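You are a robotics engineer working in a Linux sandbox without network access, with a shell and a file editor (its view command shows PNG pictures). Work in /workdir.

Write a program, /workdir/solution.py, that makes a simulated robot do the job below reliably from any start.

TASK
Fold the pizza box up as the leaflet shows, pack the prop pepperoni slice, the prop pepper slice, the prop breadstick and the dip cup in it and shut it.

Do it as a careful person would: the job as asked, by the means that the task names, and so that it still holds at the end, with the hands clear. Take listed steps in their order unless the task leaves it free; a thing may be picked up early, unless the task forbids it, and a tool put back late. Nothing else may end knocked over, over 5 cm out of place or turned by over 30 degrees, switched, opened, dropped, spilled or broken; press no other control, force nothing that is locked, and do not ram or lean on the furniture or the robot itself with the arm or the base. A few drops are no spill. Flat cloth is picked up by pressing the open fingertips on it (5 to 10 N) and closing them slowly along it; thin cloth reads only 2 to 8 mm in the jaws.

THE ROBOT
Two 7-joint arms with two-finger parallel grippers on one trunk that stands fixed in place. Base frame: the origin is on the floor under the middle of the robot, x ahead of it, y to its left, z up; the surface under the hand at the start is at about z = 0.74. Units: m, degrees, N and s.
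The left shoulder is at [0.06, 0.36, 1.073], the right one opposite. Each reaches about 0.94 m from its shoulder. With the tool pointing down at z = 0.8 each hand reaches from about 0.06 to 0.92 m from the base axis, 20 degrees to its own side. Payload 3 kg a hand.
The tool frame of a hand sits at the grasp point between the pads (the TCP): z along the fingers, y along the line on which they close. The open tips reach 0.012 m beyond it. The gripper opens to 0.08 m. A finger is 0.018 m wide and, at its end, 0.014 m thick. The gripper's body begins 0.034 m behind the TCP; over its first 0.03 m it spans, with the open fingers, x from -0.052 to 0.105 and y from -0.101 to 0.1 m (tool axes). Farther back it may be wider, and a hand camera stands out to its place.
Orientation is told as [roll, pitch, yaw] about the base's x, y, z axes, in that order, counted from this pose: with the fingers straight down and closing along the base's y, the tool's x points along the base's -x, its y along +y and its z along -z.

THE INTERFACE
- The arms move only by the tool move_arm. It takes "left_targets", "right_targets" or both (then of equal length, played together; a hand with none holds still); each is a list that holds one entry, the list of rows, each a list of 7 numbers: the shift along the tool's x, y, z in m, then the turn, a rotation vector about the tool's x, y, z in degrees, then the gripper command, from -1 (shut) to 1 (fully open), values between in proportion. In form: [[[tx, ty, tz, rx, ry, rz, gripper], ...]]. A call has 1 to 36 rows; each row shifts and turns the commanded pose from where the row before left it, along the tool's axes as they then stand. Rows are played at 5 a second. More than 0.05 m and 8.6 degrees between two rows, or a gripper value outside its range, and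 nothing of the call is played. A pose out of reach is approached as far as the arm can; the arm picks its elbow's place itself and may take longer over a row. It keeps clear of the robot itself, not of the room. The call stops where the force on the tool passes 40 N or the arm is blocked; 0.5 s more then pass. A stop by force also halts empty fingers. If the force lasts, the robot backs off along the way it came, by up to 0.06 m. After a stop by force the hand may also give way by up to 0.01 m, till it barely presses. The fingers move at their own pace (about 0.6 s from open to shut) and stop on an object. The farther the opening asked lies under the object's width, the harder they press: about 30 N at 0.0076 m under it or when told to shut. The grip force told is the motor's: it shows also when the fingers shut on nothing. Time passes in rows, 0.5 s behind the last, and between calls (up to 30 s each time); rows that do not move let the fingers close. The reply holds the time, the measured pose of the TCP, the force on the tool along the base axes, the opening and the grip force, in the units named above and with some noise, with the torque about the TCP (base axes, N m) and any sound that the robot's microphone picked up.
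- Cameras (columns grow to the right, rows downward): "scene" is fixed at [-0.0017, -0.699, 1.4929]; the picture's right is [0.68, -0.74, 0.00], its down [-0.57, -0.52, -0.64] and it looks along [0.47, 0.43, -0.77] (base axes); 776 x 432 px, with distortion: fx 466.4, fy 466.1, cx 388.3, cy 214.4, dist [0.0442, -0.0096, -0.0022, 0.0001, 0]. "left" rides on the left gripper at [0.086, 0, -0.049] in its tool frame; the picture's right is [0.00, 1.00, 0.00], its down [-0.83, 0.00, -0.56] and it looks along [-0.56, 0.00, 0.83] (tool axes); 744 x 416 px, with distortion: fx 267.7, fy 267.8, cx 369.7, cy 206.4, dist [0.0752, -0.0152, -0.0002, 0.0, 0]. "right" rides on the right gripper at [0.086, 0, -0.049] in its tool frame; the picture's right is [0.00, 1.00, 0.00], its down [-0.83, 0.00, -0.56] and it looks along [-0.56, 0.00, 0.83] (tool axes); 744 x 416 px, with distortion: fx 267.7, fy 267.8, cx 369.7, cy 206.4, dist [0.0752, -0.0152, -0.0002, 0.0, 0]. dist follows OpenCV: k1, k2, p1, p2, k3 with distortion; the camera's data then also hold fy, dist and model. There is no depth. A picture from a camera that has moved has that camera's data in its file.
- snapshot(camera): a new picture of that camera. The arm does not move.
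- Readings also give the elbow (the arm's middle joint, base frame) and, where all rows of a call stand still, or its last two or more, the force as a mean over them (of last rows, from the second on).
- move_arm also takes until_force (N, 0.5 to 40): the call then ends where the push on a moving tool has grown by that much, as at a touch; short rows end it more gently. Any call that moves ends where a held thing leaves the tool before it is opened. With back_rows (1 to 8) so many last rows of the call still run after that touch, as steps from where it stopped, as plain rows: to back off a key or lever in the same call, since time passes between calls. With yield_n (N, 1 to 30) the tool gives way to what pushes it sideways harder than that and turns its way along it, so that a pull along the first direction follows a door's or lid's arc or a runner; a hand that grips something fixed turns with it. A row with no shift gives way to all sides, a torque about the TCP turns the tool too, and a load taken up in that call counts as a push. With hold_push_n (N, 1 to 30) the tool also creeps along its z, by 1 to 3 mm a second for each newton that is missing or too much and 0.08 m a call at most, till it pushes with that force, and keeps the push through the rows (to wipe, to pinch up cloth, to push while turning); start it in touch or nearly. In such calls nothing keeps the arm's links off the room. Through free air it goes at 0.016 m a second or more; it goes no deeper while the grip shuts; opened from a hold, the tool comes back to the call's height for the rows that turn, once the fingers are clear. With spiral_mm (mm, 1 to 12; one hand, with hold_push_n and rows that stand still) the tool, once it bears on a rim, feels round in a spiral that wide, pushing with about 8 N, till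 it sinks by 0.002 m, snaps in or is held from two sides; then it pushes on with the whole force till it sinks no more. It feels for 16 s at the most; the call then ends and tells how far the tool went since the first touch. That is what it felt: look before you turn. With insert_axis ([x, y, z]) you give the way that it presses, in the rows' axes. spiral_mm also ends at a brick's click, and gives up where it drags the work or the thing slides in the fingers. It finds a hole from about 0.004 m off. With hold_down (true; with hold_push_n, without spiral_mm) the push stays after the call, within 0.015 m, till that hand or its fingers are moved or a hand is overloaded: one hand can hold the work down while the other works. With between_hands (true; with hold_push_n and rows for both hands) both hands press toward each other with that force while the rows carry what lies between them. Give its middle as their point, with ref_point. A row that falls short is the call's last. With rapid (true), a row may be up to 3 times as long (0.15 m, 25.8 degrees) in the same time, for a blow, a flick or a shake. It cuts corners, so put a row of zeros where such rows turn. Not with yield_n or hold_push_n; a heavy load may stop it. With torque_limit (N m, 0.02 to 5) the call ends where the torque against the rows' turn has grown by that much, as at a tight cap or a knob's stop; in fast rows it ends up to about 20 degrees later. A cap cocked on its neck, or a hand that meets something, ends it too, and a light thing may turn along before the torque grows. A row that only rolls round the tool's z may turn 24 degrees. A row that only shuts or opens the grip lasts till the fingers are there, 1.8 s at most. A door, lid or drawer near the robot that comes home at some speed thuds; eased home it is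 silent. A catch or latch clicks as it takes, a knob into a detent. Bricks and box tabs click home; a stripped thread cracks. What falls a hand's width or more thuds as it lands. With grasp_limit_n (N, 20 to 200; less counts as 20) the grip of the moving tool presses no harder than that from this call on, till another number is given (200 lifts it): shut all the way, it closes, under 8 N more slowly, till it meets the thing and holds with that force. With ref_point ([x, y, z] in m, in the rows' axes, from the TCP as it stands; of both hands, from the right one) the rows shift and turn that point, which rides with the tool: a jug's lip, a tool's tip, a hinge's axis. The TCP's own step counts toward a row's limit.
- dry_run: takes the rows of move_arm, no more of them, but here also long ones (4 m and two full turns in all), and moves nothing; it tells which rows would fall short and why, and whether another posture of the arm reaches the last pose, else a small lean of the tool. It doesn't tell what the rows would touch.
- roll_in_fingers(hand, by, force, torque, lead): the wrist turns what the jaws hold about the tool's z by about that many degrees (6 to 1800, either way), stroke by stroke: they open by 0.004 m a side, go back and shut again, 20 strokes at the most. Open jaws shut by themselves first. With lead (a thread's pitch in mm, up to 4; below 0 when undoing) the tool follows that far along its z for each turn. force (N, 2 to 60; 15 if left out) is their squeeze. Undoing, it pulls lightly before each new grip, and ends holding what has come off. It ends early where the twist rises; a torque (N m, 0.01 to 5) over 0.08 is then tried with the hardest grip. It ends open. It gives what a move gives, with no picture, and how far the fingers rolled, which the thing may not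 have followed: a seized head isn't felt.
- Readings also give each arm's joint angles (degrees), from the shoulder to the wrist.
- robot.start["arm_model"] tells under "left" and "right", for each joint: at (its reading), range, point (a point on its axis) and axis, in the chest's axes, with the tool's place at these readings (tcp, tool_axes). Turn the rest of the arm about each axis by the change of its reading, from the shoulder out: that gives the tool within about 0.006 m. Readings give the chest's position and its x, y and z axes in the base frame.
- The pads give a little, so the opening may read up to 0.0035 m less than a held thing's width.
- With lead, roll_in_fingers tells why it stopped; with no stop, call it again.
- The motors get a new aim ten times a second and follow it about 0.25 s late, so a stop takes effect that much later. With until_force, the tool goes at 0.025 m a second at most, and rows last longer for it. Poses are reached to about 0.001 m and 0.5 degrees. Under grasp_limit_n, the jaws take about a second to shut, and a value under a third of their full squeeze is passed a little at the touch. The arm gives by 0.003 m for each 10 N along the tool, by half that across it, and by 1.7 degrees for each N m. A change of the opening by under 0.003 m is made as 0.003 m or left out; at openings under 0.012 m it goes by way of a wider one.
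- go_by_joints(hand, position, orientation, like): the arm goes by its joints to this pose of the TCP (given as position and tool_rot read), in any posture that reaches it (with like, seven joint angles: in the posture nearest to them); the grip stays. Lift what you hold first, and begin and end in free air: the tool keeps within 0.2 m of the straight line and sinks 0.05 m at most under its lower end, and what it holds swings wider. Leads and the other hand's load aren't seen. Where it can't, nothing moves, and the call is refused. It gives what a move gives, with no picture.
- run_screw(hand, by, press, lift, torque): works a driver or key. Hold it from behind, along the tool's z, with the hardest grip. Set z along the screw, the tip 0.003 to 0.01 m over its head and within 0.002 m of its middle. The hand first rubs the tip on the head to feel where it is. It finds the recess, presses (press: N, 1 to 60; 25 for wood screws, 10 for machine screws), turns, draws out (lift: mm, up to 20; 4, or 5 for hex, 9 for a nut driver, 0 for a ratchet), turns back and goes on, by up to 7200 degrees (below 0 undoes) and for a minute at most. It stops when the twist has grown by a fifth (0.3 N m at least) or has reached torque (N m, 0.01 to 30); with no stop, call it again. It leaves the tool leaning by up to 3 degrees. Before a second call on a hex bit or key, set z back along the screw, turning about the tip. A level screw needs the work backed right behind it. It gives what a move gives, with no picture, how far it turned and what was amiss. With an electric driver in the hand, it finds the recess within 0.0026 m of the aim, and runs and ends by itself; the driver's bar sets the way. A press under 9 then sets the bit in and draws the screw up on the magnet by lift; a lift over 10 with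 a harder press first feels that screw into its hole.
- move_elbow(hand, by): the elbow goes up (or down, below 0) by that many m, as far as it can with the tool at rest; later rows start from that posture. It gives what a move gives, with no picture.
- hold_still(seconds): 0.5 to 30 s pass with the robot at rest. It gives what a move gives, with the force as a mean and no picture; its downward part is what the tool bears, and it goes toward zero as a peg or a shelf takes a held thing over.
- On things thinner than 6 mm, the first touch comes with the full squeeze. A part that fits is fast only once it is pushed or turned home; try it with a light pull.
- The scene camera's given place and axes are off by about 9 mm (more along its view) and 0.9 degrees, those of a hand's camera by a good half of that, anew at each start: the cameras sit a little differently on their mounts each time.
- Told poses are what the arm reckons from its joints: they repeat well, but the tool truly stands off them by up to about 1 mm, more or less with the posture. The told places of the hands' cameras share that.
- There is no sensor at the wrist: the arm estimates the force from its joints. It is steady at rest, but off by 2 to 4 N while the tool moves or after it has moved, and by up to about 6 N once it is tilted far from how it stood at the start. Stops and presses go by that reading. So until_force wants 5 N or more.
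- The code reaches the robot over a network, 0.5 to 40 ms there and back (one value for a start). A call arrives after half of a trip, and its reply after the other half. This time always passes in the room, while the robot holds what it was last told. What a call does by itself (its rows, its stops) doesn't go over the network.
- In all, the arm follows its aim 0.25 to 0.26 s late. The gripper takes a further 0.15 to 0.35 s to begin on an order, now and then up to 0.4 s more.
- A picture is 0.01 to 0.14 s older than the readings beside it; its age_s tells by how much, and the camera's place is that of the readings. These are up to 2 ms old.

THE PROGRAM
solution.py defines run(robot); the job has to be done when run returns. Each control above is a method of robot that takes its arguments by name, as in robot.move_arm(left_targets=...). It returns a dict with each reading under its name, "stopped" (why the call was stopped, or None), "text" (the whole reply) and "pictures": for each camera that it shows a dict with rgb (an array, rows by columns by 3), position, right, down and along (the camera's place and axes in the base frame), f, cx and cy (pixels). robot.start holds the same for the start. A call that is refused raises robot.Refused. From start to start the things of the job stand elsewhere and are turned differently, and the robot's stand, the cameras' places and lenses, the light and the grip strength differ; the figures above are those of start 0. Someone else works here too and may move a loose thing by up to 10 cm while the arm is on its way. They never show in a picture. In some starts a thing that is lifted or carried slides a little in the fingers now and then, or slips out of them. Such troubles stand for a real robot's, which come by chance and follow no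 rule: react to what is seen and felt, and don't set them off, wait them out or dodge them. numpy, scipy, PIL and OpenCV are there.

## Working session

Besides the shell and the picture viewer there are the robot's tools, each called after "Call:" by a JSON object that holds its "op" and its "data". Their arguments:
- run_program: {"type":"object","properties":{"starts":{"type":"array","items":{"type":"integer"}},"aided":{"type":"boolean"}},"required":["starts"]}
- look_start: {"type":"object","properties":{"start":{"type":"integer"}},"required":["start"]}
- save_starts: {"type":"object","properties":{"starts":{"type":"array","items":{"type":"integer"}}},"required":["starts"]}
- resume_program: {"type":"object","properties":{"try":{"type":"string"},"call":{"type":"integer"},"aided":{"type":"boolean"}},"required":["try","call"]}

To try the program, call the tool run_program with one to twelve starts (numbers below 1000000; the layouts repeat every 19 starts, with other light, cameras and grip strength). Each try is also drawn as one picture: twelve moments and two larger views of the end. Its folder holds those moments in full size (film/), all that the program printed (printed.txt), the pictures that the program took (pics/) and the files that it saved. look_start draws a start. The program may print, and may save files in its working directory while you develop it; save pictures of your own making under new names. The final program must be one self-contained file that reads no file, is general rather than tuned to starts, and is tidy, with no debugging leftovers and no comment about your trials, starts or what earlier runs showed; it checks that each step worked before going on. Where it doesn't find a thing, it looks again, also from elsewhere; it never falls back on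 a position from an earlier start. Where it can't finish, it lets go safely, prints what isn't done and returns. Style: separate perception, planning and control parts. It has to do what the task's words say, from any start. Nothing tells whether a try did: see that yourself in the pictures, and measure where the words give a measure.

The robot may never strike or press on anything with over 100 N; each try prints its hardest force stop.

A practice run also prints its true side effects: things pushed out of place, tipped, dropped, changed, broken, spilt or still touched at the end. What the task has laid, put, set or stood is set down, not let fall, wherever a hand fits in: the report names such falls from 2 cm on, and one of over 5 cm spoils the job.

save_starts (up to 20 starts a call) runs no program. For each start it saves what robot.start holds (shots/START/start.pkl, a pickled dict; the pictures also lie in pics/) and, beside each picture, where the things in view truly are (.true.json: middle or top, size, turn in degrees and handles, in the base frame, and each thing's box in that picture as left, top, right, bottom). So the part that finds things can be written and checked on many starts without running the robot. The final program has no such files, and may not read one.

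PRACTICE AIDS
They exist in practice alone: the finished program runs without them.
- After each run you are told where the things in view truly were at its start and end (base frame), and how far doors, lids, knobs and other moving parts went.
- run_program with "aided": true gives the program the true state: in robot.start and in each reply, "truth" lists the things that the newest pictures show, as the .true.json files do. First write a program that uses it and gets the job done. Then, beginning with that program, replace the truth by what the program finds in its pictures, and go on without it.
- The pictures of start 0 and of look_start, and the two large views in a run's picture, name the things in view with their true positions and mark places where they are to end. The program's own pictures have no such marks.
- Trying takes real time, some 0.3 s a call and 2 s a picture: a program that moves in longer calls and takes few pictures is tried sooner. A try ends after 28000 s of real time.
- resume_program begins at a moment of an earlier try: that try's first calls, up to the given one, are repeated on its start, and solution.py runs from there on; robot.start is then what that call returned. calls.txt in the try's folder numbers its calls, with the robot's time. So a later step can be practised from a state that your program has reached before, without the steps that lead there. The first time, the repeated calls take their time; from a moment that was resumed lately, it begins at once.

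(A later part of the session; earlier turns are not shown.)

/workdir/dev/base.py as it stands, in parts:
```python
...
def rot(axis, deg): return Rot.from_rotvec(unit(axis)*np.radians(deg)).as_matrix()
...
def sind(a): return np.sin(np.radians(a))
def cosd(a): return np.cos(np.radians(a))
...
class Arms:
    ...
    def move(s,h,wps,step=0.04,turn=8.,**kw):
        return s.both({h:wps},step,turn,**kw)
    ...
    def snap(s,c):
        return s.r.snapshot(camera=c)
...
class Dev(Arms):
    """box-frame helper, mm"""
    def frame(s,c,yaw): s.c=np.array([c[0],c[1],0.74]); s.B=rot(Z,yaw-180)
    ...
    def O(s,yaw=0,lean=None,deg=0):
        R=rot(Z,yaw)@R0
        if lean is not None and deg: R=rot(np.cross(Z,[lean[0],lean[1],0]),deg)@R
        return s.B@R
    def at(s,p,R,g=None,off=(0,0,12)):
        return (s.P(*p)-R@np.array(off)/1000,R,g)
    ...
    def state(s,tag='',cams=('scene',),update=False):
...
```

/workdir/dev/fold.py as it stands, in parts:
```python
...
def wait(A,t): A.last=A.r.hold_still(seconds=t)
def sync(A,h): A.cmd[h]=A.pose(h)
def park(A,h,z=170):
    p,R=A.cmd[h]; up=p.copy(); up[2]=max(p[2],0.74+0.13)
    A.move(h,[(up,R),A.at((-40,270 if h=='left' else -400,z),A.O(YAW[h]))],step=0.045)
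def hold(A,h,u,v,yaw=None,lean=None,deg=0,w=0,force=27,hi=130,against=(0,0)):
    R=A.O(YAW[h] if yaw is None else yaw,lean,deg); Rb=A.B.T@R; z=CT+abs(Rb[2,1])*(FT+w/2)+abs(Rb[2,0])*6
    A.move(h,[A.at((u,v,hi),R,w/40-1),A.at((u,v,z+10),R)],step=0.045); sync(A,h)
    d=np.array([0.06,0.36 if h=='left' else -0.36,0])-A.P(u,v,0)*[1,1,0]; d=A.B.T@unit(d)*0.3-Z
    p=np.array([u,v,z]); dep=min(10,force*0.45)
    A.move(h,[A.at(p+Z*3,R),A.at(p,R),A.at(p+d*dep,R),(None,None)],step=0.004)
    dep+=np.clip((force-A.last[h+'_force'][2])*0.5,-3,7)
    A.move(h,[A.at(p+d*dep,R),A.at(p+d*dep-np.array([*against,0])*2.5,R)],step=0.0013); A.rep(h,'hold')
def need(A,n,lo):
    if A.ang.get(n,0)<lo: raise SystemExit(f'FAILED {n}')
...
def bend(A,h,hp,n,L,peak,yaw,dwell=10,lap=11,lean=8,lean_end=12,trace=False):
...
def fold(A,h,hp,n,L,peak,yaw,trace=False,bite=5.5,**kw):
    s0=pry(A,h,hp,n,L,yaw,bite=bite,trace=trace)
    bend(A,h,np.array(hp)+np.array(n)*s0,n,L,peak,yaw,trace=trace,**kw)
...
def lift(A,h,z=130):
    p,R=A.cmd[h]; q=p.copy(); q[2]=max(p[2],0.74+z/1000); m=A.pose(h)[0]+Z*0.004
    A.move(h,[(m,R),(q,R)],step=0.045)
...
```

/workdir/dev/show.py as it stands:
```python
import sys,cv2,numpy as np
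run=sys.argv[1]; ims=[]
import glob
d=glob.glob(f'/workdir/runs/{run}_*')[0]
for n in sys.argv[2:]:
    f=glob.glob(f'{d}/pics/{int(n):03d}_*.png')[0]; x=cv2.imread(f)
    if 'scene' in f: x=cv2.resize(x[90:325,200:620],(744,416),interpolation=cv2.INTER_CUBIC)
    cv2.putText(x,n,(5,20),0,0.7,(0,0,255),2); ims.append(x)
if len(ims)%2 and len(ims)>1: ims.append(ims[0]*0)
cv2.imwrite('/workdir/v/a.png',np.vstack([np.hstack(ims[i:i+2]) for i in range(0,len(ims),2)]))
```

View /workdir/v/a.png

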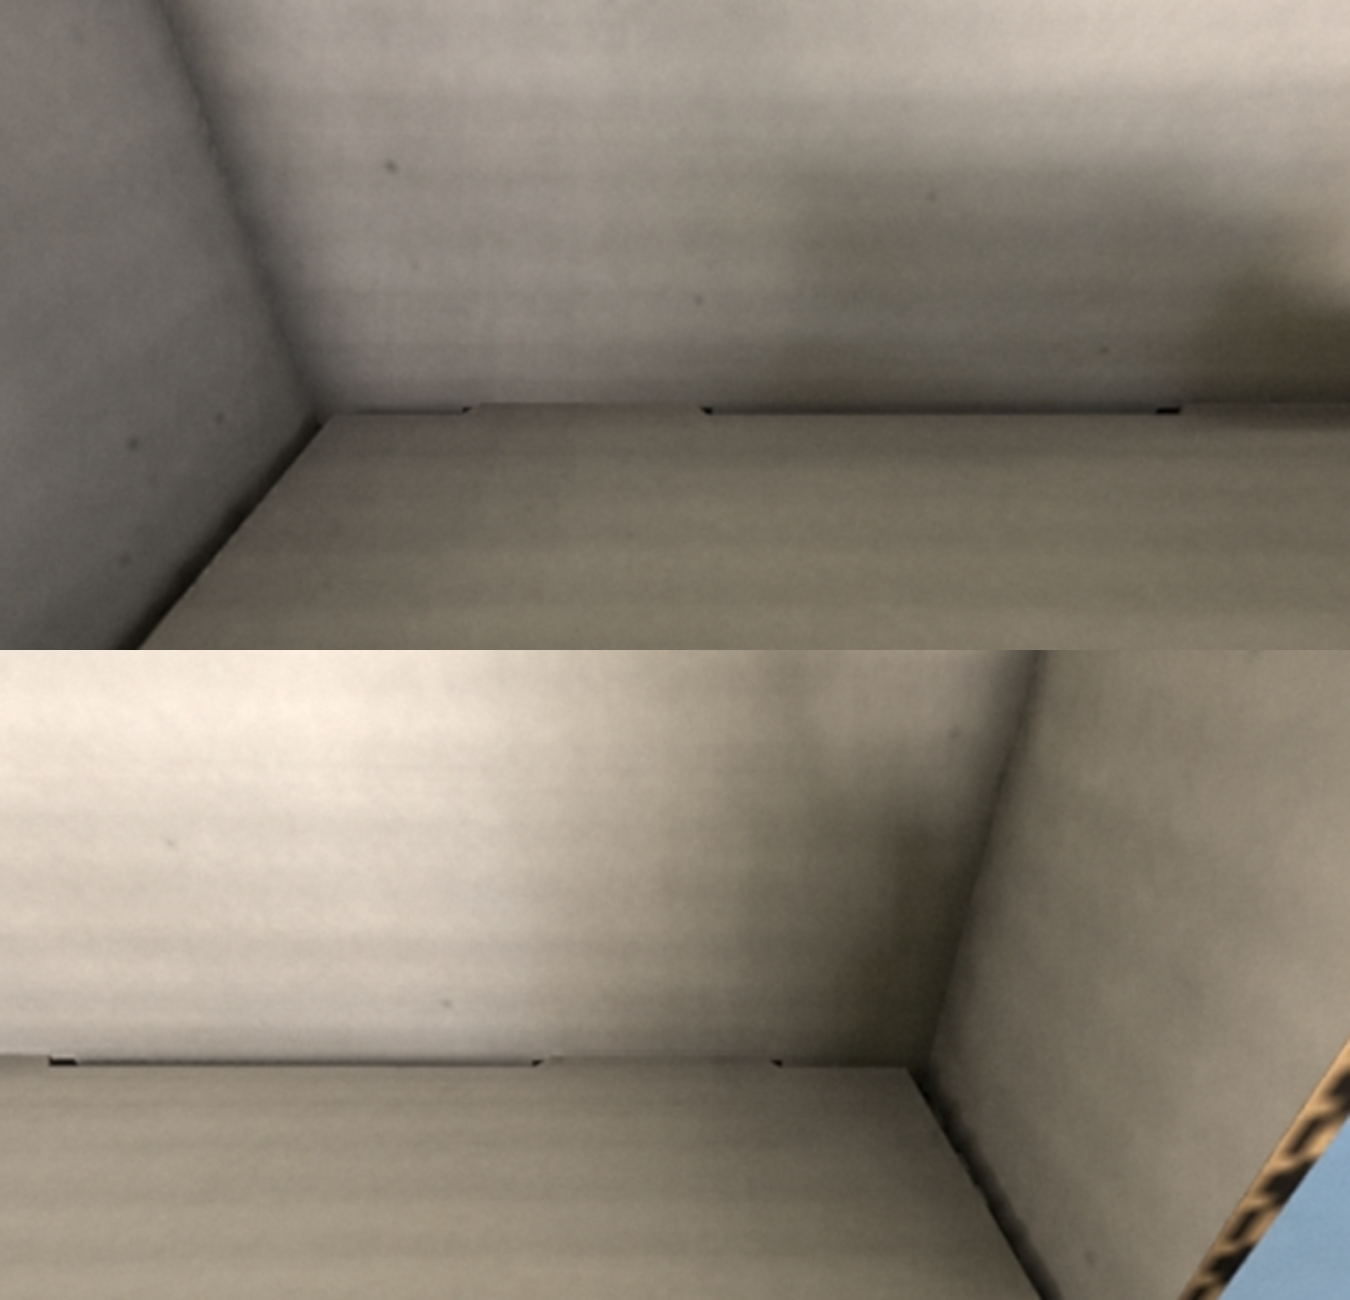

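```bash
cd /workdir && cat > dev/e5.py <<'E'
def run(robot):
    A=Dev(robot); A.state(); h='left'; U=0; A.grip['right']=-1
    def rep(t):
        A.state(t,update=False,cams=('scene',)); A.rep(h,f"ff={A.last['left_finger_force']}")
    R=A.O(0)
    A.move(h,[A.at((U,93.2,60),R,-0.3),A.at((U,93.2,20),R)]); sync(A,h)
    A.move(h,[A.at((U,93.2,19),R,-1)]+[(None,None)]*6,grasp_limit_n=20); rep('pinch')
    for z in (16,13,10,7):
        A.move(h,[A.at((U,93.2,z),R),(None,None)],step=0.001); rep(f'{z}')
    A.move(h,[A.at((U,93.2,16),R),(None,None,-0.3),(None,None),(None,None),A.at((U,93.2,80),R)]); rep('rest')
    wait(A,0.5)
E
cat dev/base.py dev/fold.py dev/e5.py > solution.py
```

```text
(no output)
```

Call:
{"op": "resume_program", "data": {"try": "047_start4", "call": 163, "aided": true}}

```text
start 4: the program ran to its end; ended at 275 s after 16 calls; force stops 0; side effects: pizza right side is still touched; picture: runs/050_start4/film.png
truly, at the start (base frame, m): pizza box middle [0.577, -0.093, 0.741], turned 178.0 degrees; prop pepperoni slice middle [0.571, 0.389, 0.751], turned 32.0 degrees; pizza box inside top [0.577, -0.095, 0.743], turned 178.0 degrees; prop pepper slice middle [0.692, 0.187, 0.751], turned -151.0 degrees; prop breadstick middle [0.502, 0.203, 0.751], turned -101.0 degrees; dip cup middle [0.365, 0.243, 0.753], turned 131.0 degrees; pizza box right side middle [0.46, -0.09, 0.741], turned to 0.0 degrees (shut 90.0, open 0.0); pizza box right back ear middle [0.457, -0.211, 0.741], turned to 0.0 degrees (shut 90.0, open 0.0); pizza box back wall middle [0.574, -0.215, 0.741], turned to -0.0 degrees (shut 90.0, open 0.0); pizza box right front ear middle [0.463, 0.033, 0.741], turned to -0.0 degrees (shut 90.0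, open 0.0); pizza box front wall middle [0.58, 0.029, 0.741], turned to -0.0 degrees (shut 90.0, open 0.0); pizza box right lid wing middle [0.463, -0.333, 0.741], turned to 0.0 degrees (shut 90.0, open 0.0); pizza box left side middle [0.694, -0.096, 0.741], turned to 0.0 degrees (shut 90.0, open 0.0); pizza box lid middle [0.57, -0.332, 0.741], turned to 0.0 degrees (shut 90.0, open 0.0); pizza box left back ear middle [0.691, -0.218, 0.741], turned to 0.0 degrees (shut 90.0, open 0.0); pizza box wall top middle [0.581, 0.058, 0.741], turned to -0.0 degrees (shut 90.0, open 0.0)
truly, at the end (base frame, m): pizza box middle [0.498, -0.109, 0.742], turned -179.0 degrees; pizza box inside top [0.498, -0.11, 0.743], turned -179.0 degrees; prop pepper slice middle [0.692, 0.187, 0.751], turned -151.0 degrees; prop breadstick middle [0.502, 0.19, 0.751], turned -100.0 degrees; dip cup middle [0.365, 0.243, 0.753], turned 131.0 degrees; pizza box wall top middle [0.497, -0.015, 0.793], turned to 79.3 degrees (shut 90.0, open 0.0); pizza box right back ear middle [0.436, -0.204, 0.768], turned to 87.7 degrees (shut 90.0, open 0.0); pizza box right side middle [0.406, -0.11, 0.768], turned to 89.7 degrees (shut 90.0, open 0.0); pizza box inner wall middle [0.497, -0.019, 0.769], turned to 99.7 degrees (shut 90.0, open 0.0); pizza box front wall middle [0.497, -0.012, 0.767], turned to 89.5 degrees (shut 90.0, open 0.0); pizza box back wall middle [0.499, -0.231, 0.742], turned to -0.2 degrees (shut 90.0, open 0.0); pizza box left side middle [0.59, -0.108, 0.767], turned to 88.8 degrees (shut 90.0, open 0.0); pizza box left back ear middle [0.562, -0.202, 0.768], turned to 89.3 degrees (shut 90.0, open 0.0); pizza box right lid wing middle [0.393, -0.352, 0.742], turned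 to 0.2 degrees (shut 90.0, open 0.0); pizza box lid middle [0.5, -0.348, 0.742], turned to 0.1 degrees (shut 90.0, open 0.0); pizza box left lid wing middle [0.607, -0.35, 0.742], turned to 0.1 degrees (shut 90.0, open 0.0)
truly, parts that move: pizza box right side turns from 90 (shut) to 0 (open) degrees: 0 at the start, 0 to 90 on the way, 89.7 at the end; pizza box right back ear turns from 90 (shut) to 0 (open) degrees: 0 at the start, 0 to 87.7 on the way, 87.7 at the end; pizza box back wall turns from 90 (shut) to 0 (open) degrees: -0 at the start, -0.5 to -0 on the way, -0.2 at the end; pizza box right front ear turns from 90 (shut) to 0 (open) degrees: -0 at the start, -0 to -0 on the way, -0 at the end; pizza box front wall turns from 90 (shut) to 0 (open) degrees: -0 at the start, -0 to 90.1 on the way, 89.5 at the end; pizza box right lid wing turns from 90 (shut) to 0 (open) degrees: 0 at the start, 0 to 0.2 on the way, 0.2 at the end; pizza box left side turns from 90 (shut) to 0 (open) degrees: 0 at the start, 0 to 88.8 on the way, 88.8 at the end; pizza box lid turns from 90 (shut) to 0 (open) degrees: 0 at the start, 0 to 0.2 on the way, 0.1 at the end
   [] Front=90 Inner=108 FarBE=89 FarS=88 NearBE=88 NearS=90 Top=70
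   [pinch] Front=90 Inner=110 FarBE=89 FarS=88 NearBE=88 NearS=90 Top=71 | moved -0.2 1.0 0.2
ff=22.2        t=266 l tip=[ 0.2 93.4 19.4] F=[-2.5 -1.8  2.6] w=9.1
   [16] Front=90 Inner=109 FarBE=89 FarS=88 NearBE=88 NearS=90 Top=71 | moved 0.2 0.4 -0.0
ff=21.9        t=268 l tip=[ 0.9 92.9 19.3] F=[-5.2 -1.9  8.5] w=9.1
   [13] Front=90 Inner=109 FarBE=89 FarS=88 NearBE=88 NearS=90 Top=71 | moved 0.2 0.4 -0.0
ff=22.7        t=269 l tip=[ 0.9 92.9 19.3] F=[-7.4  0.6 16.1] w=9.1
   [10] Front=90 Inner=108 FarBE=89 FarS=88 NearBE=88 NearS=90 Top=73 | moved 0.2 0.4 -0.0
ff=22.7        t=271 l tip=[ 1.  92.7 19.1] F=[-8.9  2.2 22.5] w=9.1
   !! ['left'] heard: click, click
   [7] Front=90 Inner=101 FarBE=89 FarS=89 NearBE=88 NearS=90 Top=80 | moved 0.2 0.4 0.0
ff=23.0        t=272 l tip=[ 1.3 92.8 18.2] F=[-6.9  2.1 26.9] w=9.1
   [rest] Front=90 Inner=100 FarBE=89 FarS=89 NearBE=88 NearS=90 Top=79 | moved 0.0 0.4 0.0
ff=0.1         t=274 l tip=[-0.1 93.7 79.8] F=[-0.9 -0.5  2.1] w=28.2
```

```bash
cd /workdir
cat > dev/e7.py <<'E'
def run(robot):
    try: go(robot)
    except SystemExit as e: print(e)
def go(robot):
    A=Dev(robot); A.state(); h='left'; A.grip['right']=-1
    R=A.O(0)
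    A.move('right',[(None,None,-0.2),(None,None),(None,None),A.at((-91,-58,130),A.O(90))],grasp_limit_n=200)
    A.move(h,[A.at((0,90,80),R,-1),(None,None),(None,None),A.at((0,90,60),R)],grasp_limit_n=200); sync(A,h)
    A.move(h,[A.at((0,90,46),R),(None,None)],step=0.0015); A.rep(h); A.state('press')
    A.move(h,[A.at((0,93,70),R),(None,None,-0.3),(None,None),(None,None),A.at((0,93,25),R),(None,None,-1)]+[(None,None)]*4)
    A.frame((0.5,0.04),180)
    A.move(h,[A.at((0,93,25),A.O(0))],step=0.02,turn=3)
    A.move(h,[(None,None,-0.3),(None,None),(None,None),A.at((0,93,130),A.O(0))]); A.state('carried')
    park(A,'right'); A.move('right',[A.at((0,-340,150),A.O(0))])
    hold(A,'left',0,-170,yaw=-90,w=70,against=(0,1))
    fold(A,'right',(0,-331),(0,1),43,135,0,trace=True)
    lift(A,'left'); A.state('flap'); need(A,'lid flap',60)
    park(A,'right')
    hold(A,'left',55,-245,yaw=-180,lean=(0,1),deg=24,w=16,against=(1,0))
    fold(A,'right',(-86.9,-284),(1,0),42,125,90,trace=True)
    lift(A,'left'); A.state('near'); need(A,'right lid wing',50)
    A.move('left',[A.at((100,-100,170),A.O(-90))])
    hold(A,'right',-54,-255,yaw=0,w=80,against=(-1,0))
    fold(A,'left',(86.9,-220),(-1,0),42,125,-90,bite=7,trace=True)
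    lift(A,'right'); A.state('far'); wait(A,0.5)
E
cat dev/base.py dev/fold.py dev/e7.py > solution.py; tail -1 runs/050_start4/calls.txt
```

```text
179 275.3 s hold_still
```

Call:
{"op": "resume_program", "data": {"try": "050_start4", "call": 179, "aided": true}}

```text
start 4: the program ran to its end; ended at 446 s after 101 calls; force stops 0; side effects: none; picture: runs/051_start4/film.png
truly, at the start (base frame, m): pizza box middle [0.577, -0.093, 0.741], turned 178.0 degrees; prop pepperoni slice middle [0.571, 0.389, 0.751], turned 32.0 degrees; pizza box inside top [0.577, -0.095, 0.743], turned 178.0 degrees; prop pepper slice middle [0.692, 0.187, 0.751], turned -151.0 degrees; prop breadstick middle [0.502, 0.203, 0.751], turned -101.0 degrees; dip cup middle [0.365, 0.243, 0.753], turned 131.0 degrees; pizza box right side middle [0.46, -0.09, 0.741], turned to 0.0 degrees (shut 90.0, open 0.0); pizza box right back ear middle [0.457, -0.211, 0.741], turned to 0.0 degrees (shut 90.0, open 0.0); pizza box back wall middle [0.574, -0.215, 0.741], turned to -0.0 degrees (shut 90.0, open 0.0); pizza box right front ear middle [0.463, 0.033, 0.741], turned to -0.0 degrees (shut 90.0, open 0.0); pizza box front wall middle [0.58, 0.029, 0.741], turned to -0.0 degrees (shut 90.0, open 0.0); pizza box right lid wing middle [0.463, -0.333, 0.741], turned to 0.0 degrees (shut 90.0, open 0.0); pizza box left side middle [0.694, -0.096, 0.741], turned to 0.0 degrees (shut 90.0, open 0.0); pizza box lid middle [0.57, -0.332, 0.741], turned to 0.0 degrees (shut 90.0, open 0.0); pizza box left back ear middle [0.691, -0.218, 0.741], turned to 0.0 degrees (shut 90.0, open 0.0); pizza box wall top middle [0.581, 0.058, 0.741], turned to -0.0 degrees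 (shut 90.0, open 0.0)
truly, at the end (base frame, m): pizza box middle [0.495, 0.042, 0.742], turned -179.0 degrees; prop pepperoni slice middle [0.571, 0.389, 0.751], turned 32.0 degrees; pizza box inside top [0.495, 0.041, 0.743], turned -179.0 degrees; prop pepper slice middle [0.692, 0.187, 0.751], turned -151.0 degrees; dip cup middle [0.365, 0.243, 0.753], turned 131.0 degrees; pizza box left lid wing middle [0.606, -0.198, 0.749], turned to 22.9 degrees (shut 90.0, open 0.0); pizza box right lid wing middle [0.406, -0.202, 0.76], turned to 68.6 degrees (shut 90.0, open 0.0); pizza box lid middle [0.5, -0.197, 0.741], turned to 0.1 degrees (shut 90.0, open 0.0); pizza box lid flap middle [0.503, -0.292, 0.762], turned to 79.7 degrees (shut 90.0, open 0.0); pizza box left back ear middle [0.561, -0.05, 0.768], turned to 89.1 degrees (shut 90.0, open 0.0); pizza box back wall middle [0.498, -0.08, 0.742], turned to -0.1 degrees (shut 90.0, open 0.0); pizza box right back ear middle [0.434, -0.053, 0.767], turned to 87.5 degrees (shut 90.0, open 0.0); pizza box left side middle [0.587, 0.045, 0.767], turned to 89.0 degrees (shut 90.0, open 0.0); leaflet middle [0.891, -0.099, 0.873], turned -89.0 degrees; pizza box right side middle [0.403, 0.04, 0.767], turned to 89.5 degrees (shut 90.0, open 0.0); pizza box left front ear middle [0.556, 0.137, 0.768], turned to 89.6 degrees (shut 90.0, open 0.0)
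truly, parts that move: pizza box right side turns from 90 (shut) to 0 (open) degrees: 0 at the start, 0 to 90 on the way, 89.5 at the end; pizza box right back ear turns from 90 (shut) to 0 (open) degrees: 0 at the start, 0 to 87.7 on the way, 87.5 at the end; pizza box back wall turns from 90 (shut) to 0 (open) degrees: -0 at the start, -0.5 to -0 on the way, -0.1 at the end; pizza box right front ear turns from 90 (shut) to 0 (open) degrees: -0 at the start, -0 to -0 on the way, -0 at the end; pizza box front wall turns from 90 (shut) to 0 (open) degrees: -0 at the start, -0 to 90.5 on the way, 89.4 at the end; pizza box right lid wing turns from 90 (shut) to 0 (open) degrees: 0 at the start, 0 to 116.5 on the way, 68.6 at the end; pizza box left side turns from 90 (shut) to 0 (open) degrees: 0 at the start, 0 to 89.1 on the way, 89 at the end; pizza box lid turns from 90 (shut) to 0 (open) degrees: 0 at the start, 0 to 0.2 on the way, 0.1 at the end
BE=88 NearS=90 | moved 0.1 -0.6 -0.1
   pry zt 0.6 z1 0.8 edge 0.6 r 37.9 F [-0.4 -8.6 -0.7]
   [top] Inner=93 FarBE=89 FarS=89 Flap=51 NearBE=88 NearS=90 | moved 0.0 -0.7 -0.0
   [pried] Inner=93 FarBE=89 FarS=89 Flap=24 NearBE=88 NearS=90 | moved 0.0 -0.7 -0.0
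peak           t=340 r tip=[   1.  -324.1   21.6] F=[ 0.6 -1.6  3.2] w=0.0
   [peak] Inner=93 FarBE=89 FarS=89 Flap=135 NearBE=88 NearS=90 | moved 0.1 -1.1 0.0
   [flap] Inner=93 FarBE=89 FarS=89 Flap=80 NearBE=88 NearS=90 Top=87 | moved 0.1 -1.1 -0.0
hold           t=354 l tip=[  54.7 -243.4   11. ] F=[ 5.5 -4.6 22.6] w=14.2
   pry zt 1.0 z1 1.0 edge -1.5 r 40.3 F [-13.7  -3.8   2.2]
   [top] Inner=93 FarBE=89 FarS=89 Flap=80 NearBE=88 NearW=26 NearS=90 | moved -1.5 1.2 0.6
   [pried] Inner=93 FarS=89 Flap=80 NearBE=88 NearW=10 NearS=90 | moved -1.9 1.2 0.6
   pry zt 1.0 z1 1.0 edge -1.5 r 37.4 F [-10.   -2.    1.8]
   [top] Inner=93 FarS=89 Flap=80 NearBE=88 NearW=46 NearS=90 | moved -2.0 1.1 0.6
   [pried] Inner=93 FarS=89 Flap=80 NearBE=88 NearW=22 NearS=90 | moved -1.9 1.4 0.6
peak           t=392 r tip=[ -87.7 -284.    25.5] F=[-2.6 -0.4  6.5] w=0.0
   [peak] Inner=93 FarS=89 Flap=80 NearBE=88 NearW=116 NearS=90 | moved -2.4 1.4 0.6
   [near] Inner=93 FarBE=89 FarS=89 Flap=80 NearBE=88 NearW=69 NearS=90 Top=86 | moved -2.8 1.9 0.6
hold           t=409 r tip=[ -53.5 -255.5    2.7] F=[-7.9 -1.5 27.7] w=80.0
   pry zt 1.9 z1 2.0 edge -0.7 r 41.0 F [11.1 -1.1  0.9]
   [top] Inner=93 FarBE=89 FarW=29 FarS=89 Flap=80 NearBE=88 NearW=69 NearS=90 Top=86 | moved -3.4 1.3 0.6
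   [pried] Inner=93 FarBE=89 FarW=12 FarS=89 Flap=80 NearBE=88 NearW=69 NearS=90 Top=86 | moved -3.2 1.3 0.6
   pry zt 1.9 z1 2.0 edge -0.7 r 36.4 F [ 6.4 -2.9  0. ]
   [top] Inner=93 FarBE=89 FarW=48 FarS=89 Flap=80 NearBE=88 NearW=69 NearS=90 | moved -3.3 1.4 0.6
   [pried] Inner=93 FarBE=89 FarW=23 FarS=89 Flap=80 NearBE=88 NearW=69 NearS=90 Top=86 | moved -3.1 1.4 0.6
   !! ['left'] left hand out of reach, approached as far as the arm can: row 2 (row 2: the arm is stretched; short by 0.023 m and 2.0 degrees)
peak           t=443 l tip=[ 133.8 -219.9   41.3] F=[ 0.1 -0.   0.7] w=0.0
   [peak] Inner=93 FarBE=89 FarW=23 FarS=89 Flap=80 NearBE=88 NearW=69 NearS=90 Top=86 | moved -3.2 1.4 0.7
   !! ['left'] left hand out of reach, approached as far as the arm can: row 2 (row 2: the arm is stretched; short by 0.008 m and 0.0 degrees)
   [far] Inner=93 FarBE=89 FarW=23 FarS=89 Flap=80 NearBE=88 NearW=69 NearS=90 | moved -2.8 1.1 0.6
```

```bash
cd /workdir && cat dev/lay.py dev/tab.py dev/tools.py; python3 dev/tab.py 2>&1 | tail -22
```

```text
import json,glob,numpy as np
def things(k):
    th={}
    for f in glob.glob(f'/workdir/shots/{k}/pics/*.true.json'):
        for t in json.load(open(f))['things']: th[t['name']]=t
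    return th
if __name__=='__main__':
  for k in range(19):
    th=things(k); b=th['pizza box']; c=np.array(b['centre'][:2]); a=np.radians(b['yaw']-180); B=np.array([[np.cos(a),-np.sin(a)],[np.sin(a),np.cos(a)]])
    P=lambda u,v:c+B@np.array([u,v])/1000
    L=np.array([.06,.36]);R=np.array([.06,-.36]); d=lambda s,p:np.linalg.norm(s-p)
    l=th.get('leaflet')
    s=f"{k:2d} box {c} yaw {b['yaw']%360:.0f} Lhold {d(L,P(0,70)):.2f} Lpush {d(L,P(-102,80)):.2f} Rfar {d(R,P(102,-80)):.2f}"
    if l: s+=f" leaf {l['centre'][:2]} {l['yaw']:.0f}"
    s+=' props '+' '.join(str(np.round(B.T@(np.array(t['centre'][:2])-c)*1000).astype(int)).replace('  ',' ') for n,t in th.items() if n.startswith(('prop','dip')))
    print(s)
from tools import *
import pickle
half=[(0,201),(34,201),(36,205),(65,205),(67,201),(85,201),(88,152),(131,152),(141,132),(142.7,95),(142.7,-95),(141,-132),(131,-152),(88,-152),(110,-165),(129,-200),(129,-308),(88,-327),(82,-331),(71,-374),(0,-374)]
OUTL=np.array(half+[(-u,v) for u,v in half[::-1]])
tiles=[]; r=0.004
for i in range(19):
    s=pickle.load(open(f'/workdir/shots/{i}/start.pkl','rb'))
    th={}
    for f in glob.glob(f'/workdir/shots/{i}/pics/*.true.json'):
        for t in json.load(open(f))['things']: th[t['name']]=t
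    xs=np.arange(1.1,0.15,-r); ys=np.arange(0.6,-0.9,-r)
    Yg,Xg=np.meshgrid(ys,xs); P=np.stack([Xg,Yg,0*Xg+0.74],-1)
    c=s['pictures']['scene']; m=proj(c,P).astype(np.float32)
    im=cv2.remap(c['rgb'][:,:,::-1].copy(),m[...,0],m[...,1],cv2.INTER_LINEAR)
    px=lambda Q:np.int32(np.c_[(0.6-Q[:,1])/r,(1.1-Q[:,0])/r])
    b=th['pizza box']; cv2.polylines(im,[px(OUTL/1000@rot(Z,b['yaw']-180)[:2,:2].T+b['centre'][:2])],True,(0,0,255),1)
    cv2.polylines(im,[px(OUTL/1000+[0.5,-0.12])],True,(0,255,0),1)
    for n,t in th.items():
        if n.startswith(('prop','dip','leaf')):
            a,bb=np.array(t['size'][:2])/2
            cv2.polylines(im,[px(np.array([[a,bb],[a,-bb],[-a,-bb],[-a,bb]])@rot(Z,t['yaw'])[:2,:2].T+t['centre'][:2])],True,(0,255,255),1)
    cv2.putText(im,str(i),(5,20),0,0.7,(0,0,255),2)
    tiles.append(im)
tiles.append(0*tiles[0])
cv2.imwrite('/workdir/v/a.png',np.vstack([np.hstack(tiles[j:j+4]) for j in range(0,20,4)]))
import json,cv2,glob,numpy as np,sys
sys.path.insert(0,'/workdir/dev')
from base import *
def load(f):
    d=json.load(open(f.replace('.png','.json')))
    d={k:(np.array(v) if isinstance(v,list) else v) for k,v in d.items()}
    d['rgb']=cv2.imread(f)[:,:,::-1].copy(); return d
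def proj(c,P):
    Q=(np.asarray(P,float)-c['position'])@np.c_[c['right'],c['down'],c['along']]
    x=Q[...,0]/Q[...,2]; y=Q[...,1]/Q[...,2]; k1,k2,p1,p2,k3=c['dist']; r=x*x+y*y
    s=1+k1*r+k2*r*r+k3*r**3
    u=c['f']*(x*s+2*p1*x*y+p2*(r+2*x*x))+c['cx']; v=c['fy']*(y*s+p1*(r+2*y*y)+2*p2*x*y)+c['cy']
    bad=(Q[...,2]<0.01)|(r>4)
    return np.stack([np.where(bad,-1e4,u),np.where(bad,-1e4,v)],-1)
```

View /workdir/v/a.png

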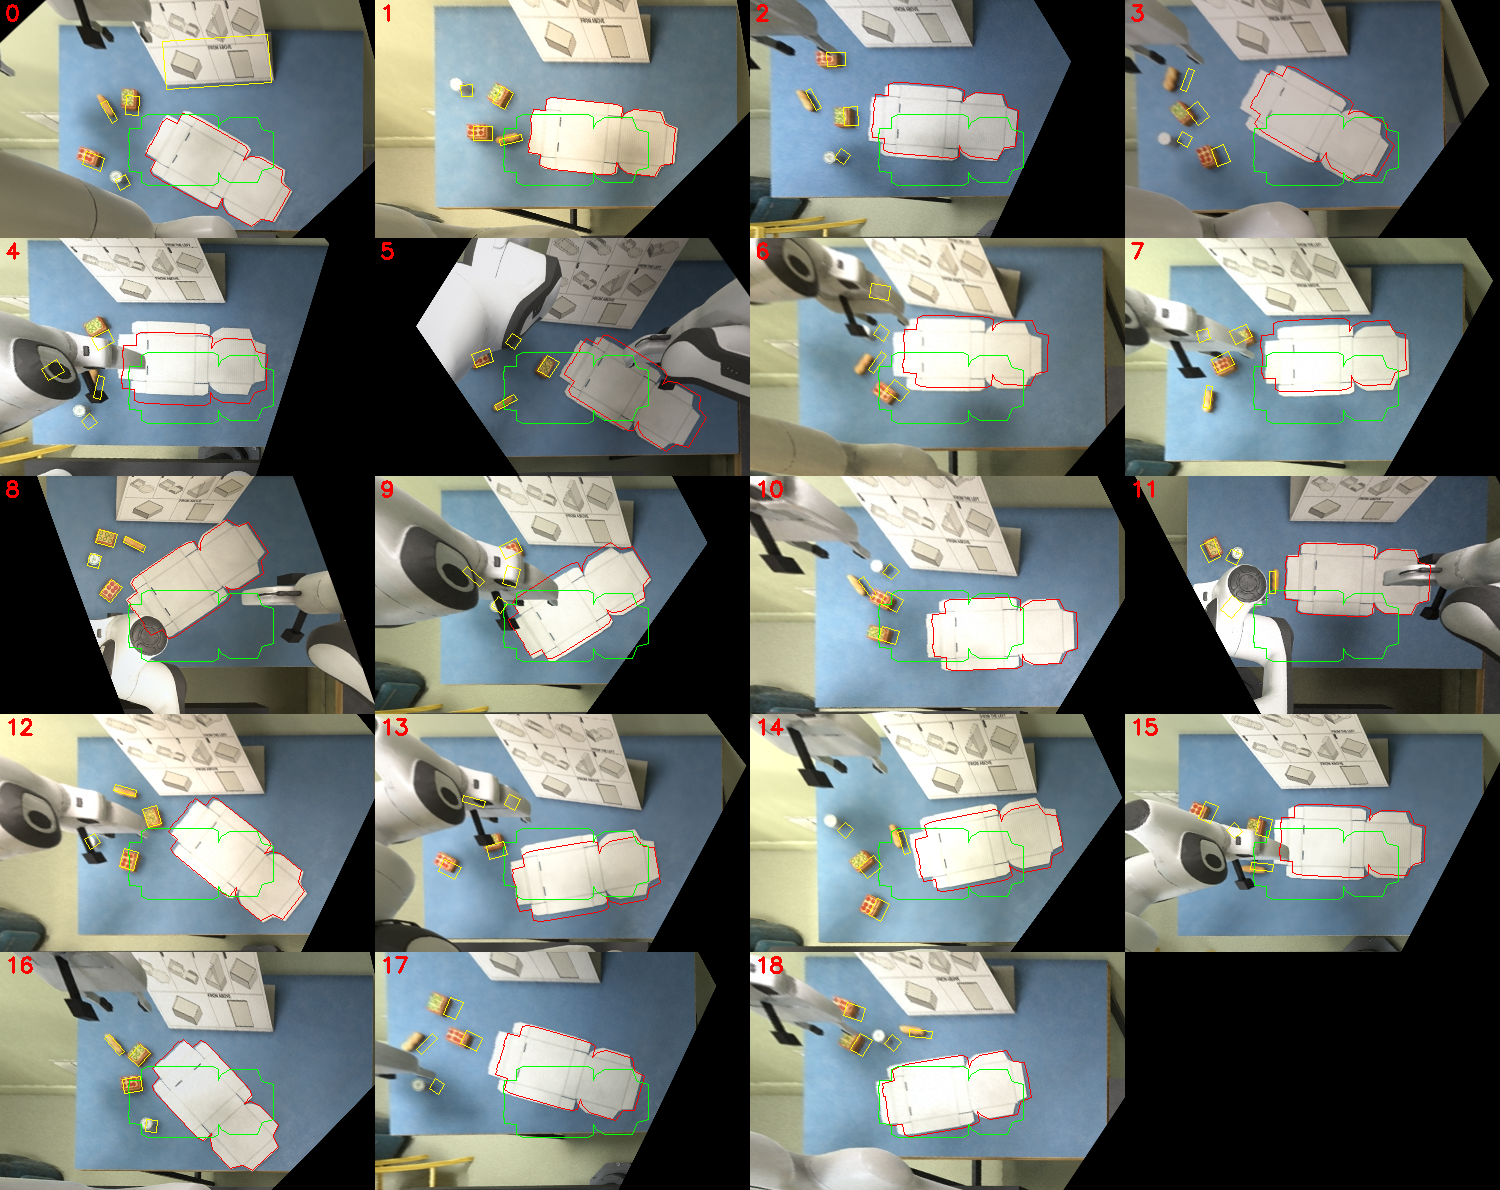

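```bash
cd /workdir
cat >> dev/fold.py <<'E'
def lidpt(T,s,off=1.4,share=None):
    lam=T/2
    for i in range(8): lam=T/(2+51*cosd(lam)/160) if share is None else T-share
    e=lambda a:np.array([-cosd(a),sind(a)]); b=T-lam
    return np.array([-96.5,1.4])+51*e(b)+s*e(T)+off*e(T-90)
def gripfront(A,h='left',z=25):
    R=A.O(0); g=(0,93.2,z)
    A.move(h,[A.at((0,93,130),R,-0.3),A.at(g,R),(None,None,-1)]+[(None,None)]*4,step=0.045)
    return g,R
def pitchedf(A,g,R,a):
    T=rot(X,-a); o=np.array([0,98,0])
    return A.at(o+T@(np.array(g)-o),A.B@T@A.B.T@R)
E
cat > dev/e8.py <<'E'
def run(robot):
    try: go(robot)
    except SystemExit as e: print(e)
def go(robot):
    A=Dev(robot); A.state()
    hold(A,'right',-54,-255,yaw=0,w=80,against=(-1,0))
    bend(A,'left',(86.9,-212),(-1,0),40,125,-90,lean=1,trace=True)
    lift(A,'right'); A.state('far')
    h='right'
    def K(v,z,ln): return A.at((0,v,z),A.O(90,(0,-1),ln),0.5,off=(-9,0,10))
    A.move(h,[K(-380,130,25)],step=0.045)
    g,Rg=gripfront(A)
    A.move('left',[pitchedf(A,g,Rg,a) for a in (3,6,9,12,15)]); A.state('pitched',update=False); A.snap('scene')
    A.move(h,[K(-360,28,25),K(-318,28,25)])
    A.move('left',[pitchedf(A,g,Rg,a) for a in (12,9,6,3,1,0)]); A.state('lowered',update=False)
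    w=[]
    for T in (15,25,35,45,55,65):
        p=lidpt(T,184); w.append(K(p[0]+15*sind(25),p[1]-15*cosd(25),25))
    A.move(h,w,step=0.015); A.state('65',update=False)
    A.move(h,[K(*lidpt(T,165),ln) for T,ln in ((75,25),(90,20),(100,15),(110,10),(120,5),(130,0))],step=0.015); A.state('130',update=False); A.snap('scene')
    wait(A,10)
    A.move(h,[K(*lidpt(T,165),ln) for T,ln in ((110,10),(90,20),(75,25),(65,25))]+[K(-290,200,25)],step=0.025); A.state('rest',update=False); A.snap('scene'); wait(A,0.5)
E
cat dev/base.py dev/fold.py dev/e8.py > solution.py; tail -1 runs/051_start4/calls.txt
```

```text
280 446.1 s hold_still
```

Call:
{"op": "resume_program", "data": {"try": "051_start4", "call": 280, "aided": true}}

```text
start 4: the program ran to its end; ended at 506 s after 36 calls; force stops 0; side effects: pizza front is still touched; pizza inner is still touched; picture: runs/052_start4/film.png
truly, at the start (base frame, m): pizza box middle [0.577, -0.093, 0.741], turned 178.0 degrees; prop pepperoni slice middle [0.571, 0.389, 0.751], turned 32.0 degrees; pizza box inside top [0.577, -0.095, 0.743], turned 178.0 degrees; prop pepper slice middle [0.692, 0.187, 0.751], turned -151.0 degrees; prop breadstick middle [0.502, 0.203, 0.751], turned -101.0 degrees; dip cup middle [0.365, 0.243, 0.753], turned 131.0 degrees; pizza box right side middle [0.46, -0.09, 0.741], turned to 0.0 degrees (shut 90.0, open 0.0); pizza box right back ear middle [0.457, -0.211, 0.741], turned to 0.0 degrees (shut 90.0, open 0.0); pizza box back wall middle [0.574, -0.215, 0.741], turned to -0.0 degrees (shut 90.0, open 0.0); pizza box right front ear middle [0.463, 0.033, 0.741], turned to -0.0 degrees (shut 90.0, open 0.0); pizza box front wall middle [0.58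, 0.029, 0.741], turned to -0.0 degrees (shut 90.0, open 0.0); pizza box right lid wing middle [0.463, -0.333, 0.741], turned to 0.0 degrees (shut 90.0, open 0.0); pizza box left side middle [0.694, -0.096, 0.741], turned to 0.0 degrees (shut 90.0, open 0.0); pizza box lid middle [0.57, -0.332, 0.741], turned to 0.0 degrees (shut 90.0, open 0.0); pizza box left back ear middle [0.691, -0.218, 0.741], turned to 0.0 degrees (shut 90.0, open 0.0); pizza box wall top middle [0.581, 0.058, 0.741], turned to -0.0 degrees (shut 90.0, open 0.0)
truly, at the end (base frame, m): pizza box middle [0.496, 0.043, 0.742], turned -178.0 degrees; prop pepperoni slice middle [0.571, 0.389, 0.751], turned 32.0 degrees; pizza box inside top [0.496, 0.041, 0.743], turned -178.0 degrees; prop pepper slice middle [0.692, 0.187, 0.751], turned -151.0 degrees; prop breadstick middle [0.502, 0.19, 0.751], turned -100.0 degrees; dip cup middle [0.365, 0.243, 0.753], turned 131.0 degrees; pizza box inner wall middle [0.493, 0.133, 0.768], turned to 94.8 degrees (shut 90.0, open 0.0); pizza box front wall middle [0.492, 0.139, 0.767], turned to 89.6 degrees (shut 90.0, open 0.0); pizza box wall top middle [0.493, 0.136, 0.793], turned to 85.7 degrees (shut 90.0, open 0.0); pizza box lid flap middle [0.503, -0.173, 0.945], turned to 79.3 degrees (shut 90.0, open 0.0); pizza box left side middle [0.588, 0.046, 0.767], turned to 89.0 degrees (shut 90.0, open 0.0); pizza box lid middle [0.502, -0.14, 0.853], turned to 16.2 degrees (shut 90.0, open 0.0); pizza box right lid wing middle [0.407, -0.129, 0.866], turned to 68.5 degrees (shut 90.0, open 0.0); pizza box left lid wing middle [0.596, -0.123, 0.866], turned to 68.3 degrees (shut 90.0, open 0.0); pizza box left back ear middle [0.562, -0.048, 0.767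], turned to 89.7 degrees (shut 90.0, open 0.0); pizza box back wall middle [0.5, -0.073, 0.759], turned to 41.9 degrees (shut 90.0, open 0.0)
truly, parts that move: pizza box right side turns from 90 (shut) to 0 (open) degrees: 0 at the start, 0 to 89.7 on the way, 89.4 at the end; pizza box right back ear turns from 90 (shut) to 0 (open) degrees: 0 at the start, 0 to 90 on the way, 88 at the end; pizza box back wall turns from 90 (shut) to 0 (open) degrees: -0 at the start, -2.8 to 90.5 on the way, 41.9 at the end; pizza box right front ear turns from 90 (shut) to 0 (open) degrees: -0 at the start, -0 to -0 on the way, -0 at the end; pizza box front wall turns from 90 (shut) to 0 (open) degrees: -0 at the start, -0 to 90.5 on the way, 89.6 at the end; pizza box right lid wing turns from 90 (shut) to 0 (open) degrees: 0 at the start, 0 to 116.5 on the way, 68.5 at the end; pizza box left side turns from 90 (shut) to 0 (open) degrees: 0 at the start, 0 to 89.1 on the way, 89 at the end; pizza box lid turns from 90 (shut) to 0 (open) degrees: 0 at the start, -1.5 to 35.1 on the way, 16.2 at the end
   [] Inner=93 FarBE=89 FarW=23 FarS=89 Flap=80 NearBE=88 NearW=69 NearS=90
hold           t=451 r tip=[ -54.8 -254.6    2.5] F=[-8.  -0.5 28.1] w=79.8
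peak           t=466 l tip=[  87.9 -211.6   25.7] F=[1.  0.5 7.8] w=0.0
   [peak] Inner=93 FarBE=89 FarW=117 FarS=89 Flap=80 NearBE=88 NearW=69 NearS=90 Top=86 | moved -0.5 0.3 0.2
   [far] Inner=93 FarBE=89 FarW=68 FarS=89 Flap=80 NearBE=88 NearW=69 NearS=90 | moved -0.4 0.1 0.2
   [pitched] Back=-3 Front=90 Inner=94 FarBE=89 FarW=68 FarS=89 Flap=80 NearBE=88 NearW=69 NearS=90 Top=86 | moved 0.7 8.6 0.3 tilt 15
   [lowered] Front=90 Inner=95 FarBE=89 FarW=68 FarS=89 Lid=16 Flap=95 NearBE=87 NearW=69 NearS=90 Top=86 | moved 2.1 3.1 0.1
   [65] Back=41 Front=90 Inner=95 FarBE=89 FarS=89 Lid=23 NearBE=87 NearW=69 NearS=90 Top=86 | moved 1.8 0.6 0.6
   [130] Back=90 Front=90 Inner=95 FarW=68 FarS=89 Lid=35 NearBE=90 NearW=69 NearS=90 Top=86 | moved 1.6 0.4 0.4
   [rest] Back=42 Front=90 Inner=95 FarBE=90 FarS=89 NearBE=88 NearS=89 Top=86 | moved 1.1 0.4 0.5
```

```bash
cd /workdir && ls runs/052_start4/pics | tail -30 | grep png | tr '\n' ' '
```

```text
337_scene.png 338_left.png 342_scene.png 343_left.png 344_scene.png 347_scene.png 348_left.png 350_scene.png 351_left.png 353_scene.png 354_left.png 355_scene.png 358_scene.png 359_left.png 360_scene.png 
```

```bash
cd /workdir && python3 dev/show.py 052 344 347 355 360
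```

```text
(no output)
```

View /workdir/v/a.png

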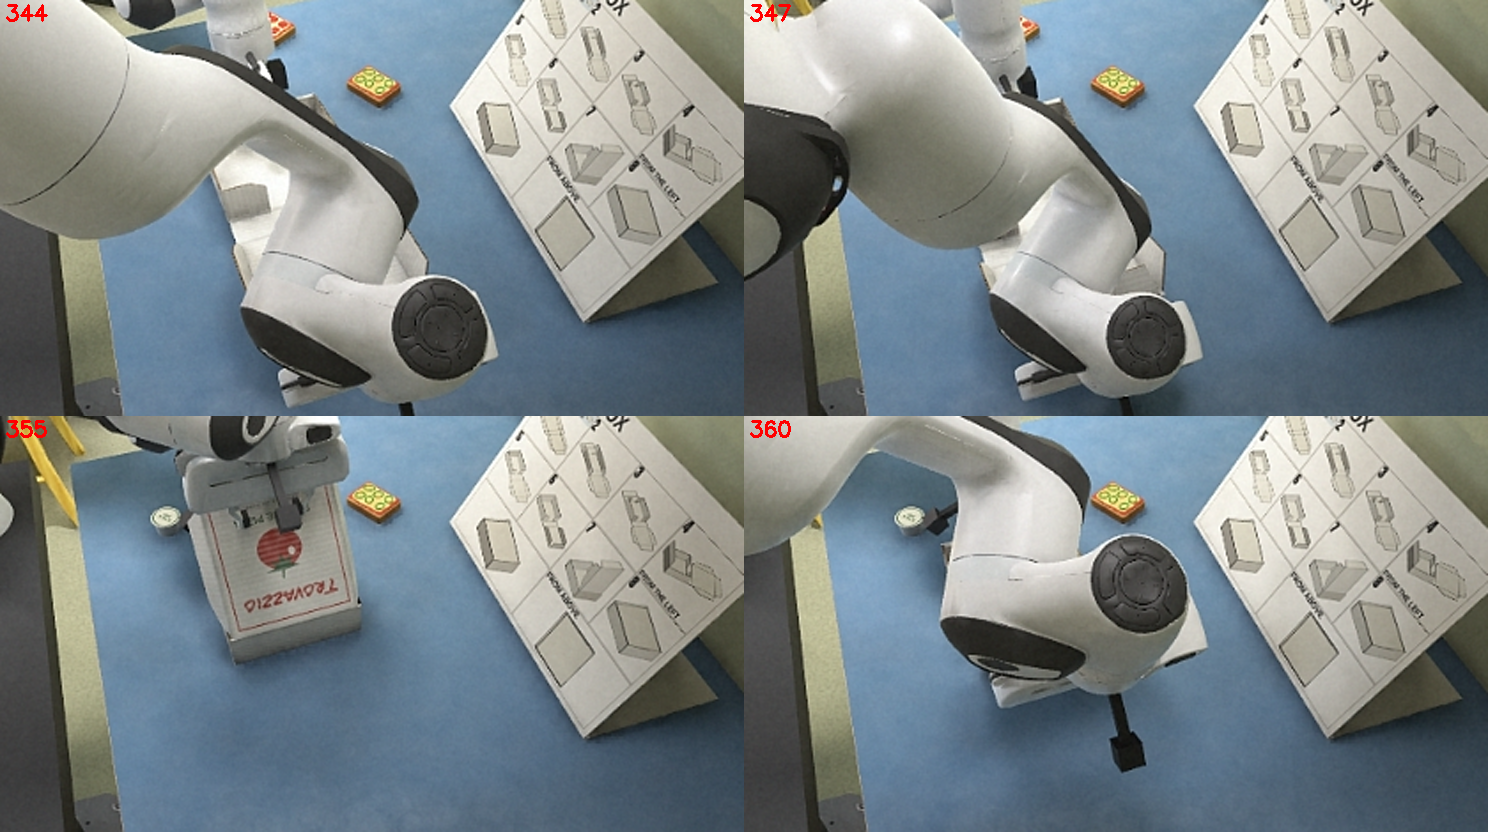

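```bash
cd /workdir
cat >> dev/fold.py <<'E'
def lp(T,s,off=1.4): return lidpt(T,s,off,share=min(90,T*0.72))
E
cat > dev/e9.py <<'E'
def run(robot):
    A=Dev(robot); A.state(); A.grip['left']=-1
    h='right'
    def K(v,z,ln,off=-9): return A.at((0,v,z),A.O(90,(0,-1),ln),0.5,off=(off,0,10.5))
    A.move(h,[K(*lp(55,140),30)]+[K(*lp(T,140),ln) for T,ln in ((75,25),(90,20),(100,15),(110,10),(120,5),(130,0))],step=0.015); A.state('130',update=False)
    A.move('left',[(None,None,-0.3),(None,None),(None,None),A.at((0,93,100),A.O(0)),A.at((0,260,90),A.O(-270))])
    for T in (140,150,156,162,166,170,174):
        A.move(h,[K(*lp(T,140),0,-6)],step=0.005); A.state(f'{T}',update=False); A.rep(h)
    wait(A,0.5)
E
cat dev/base.py dev/fold.py dev/e9.py > solution.py; tail -1 runs/052_start4/calls.txt
```

```text
316 506.5 s hold_still
```

```bash
cd /workdir && sed -i 's/A.at((0,260,90),A.O(-270))/A.at((0,200,70),A.O(-90,(0,1),25),1)/' dev/e9.py && cat dev/base.py dev/fold.py dev/e9.py > solution.py
```

```text
(no output)
```

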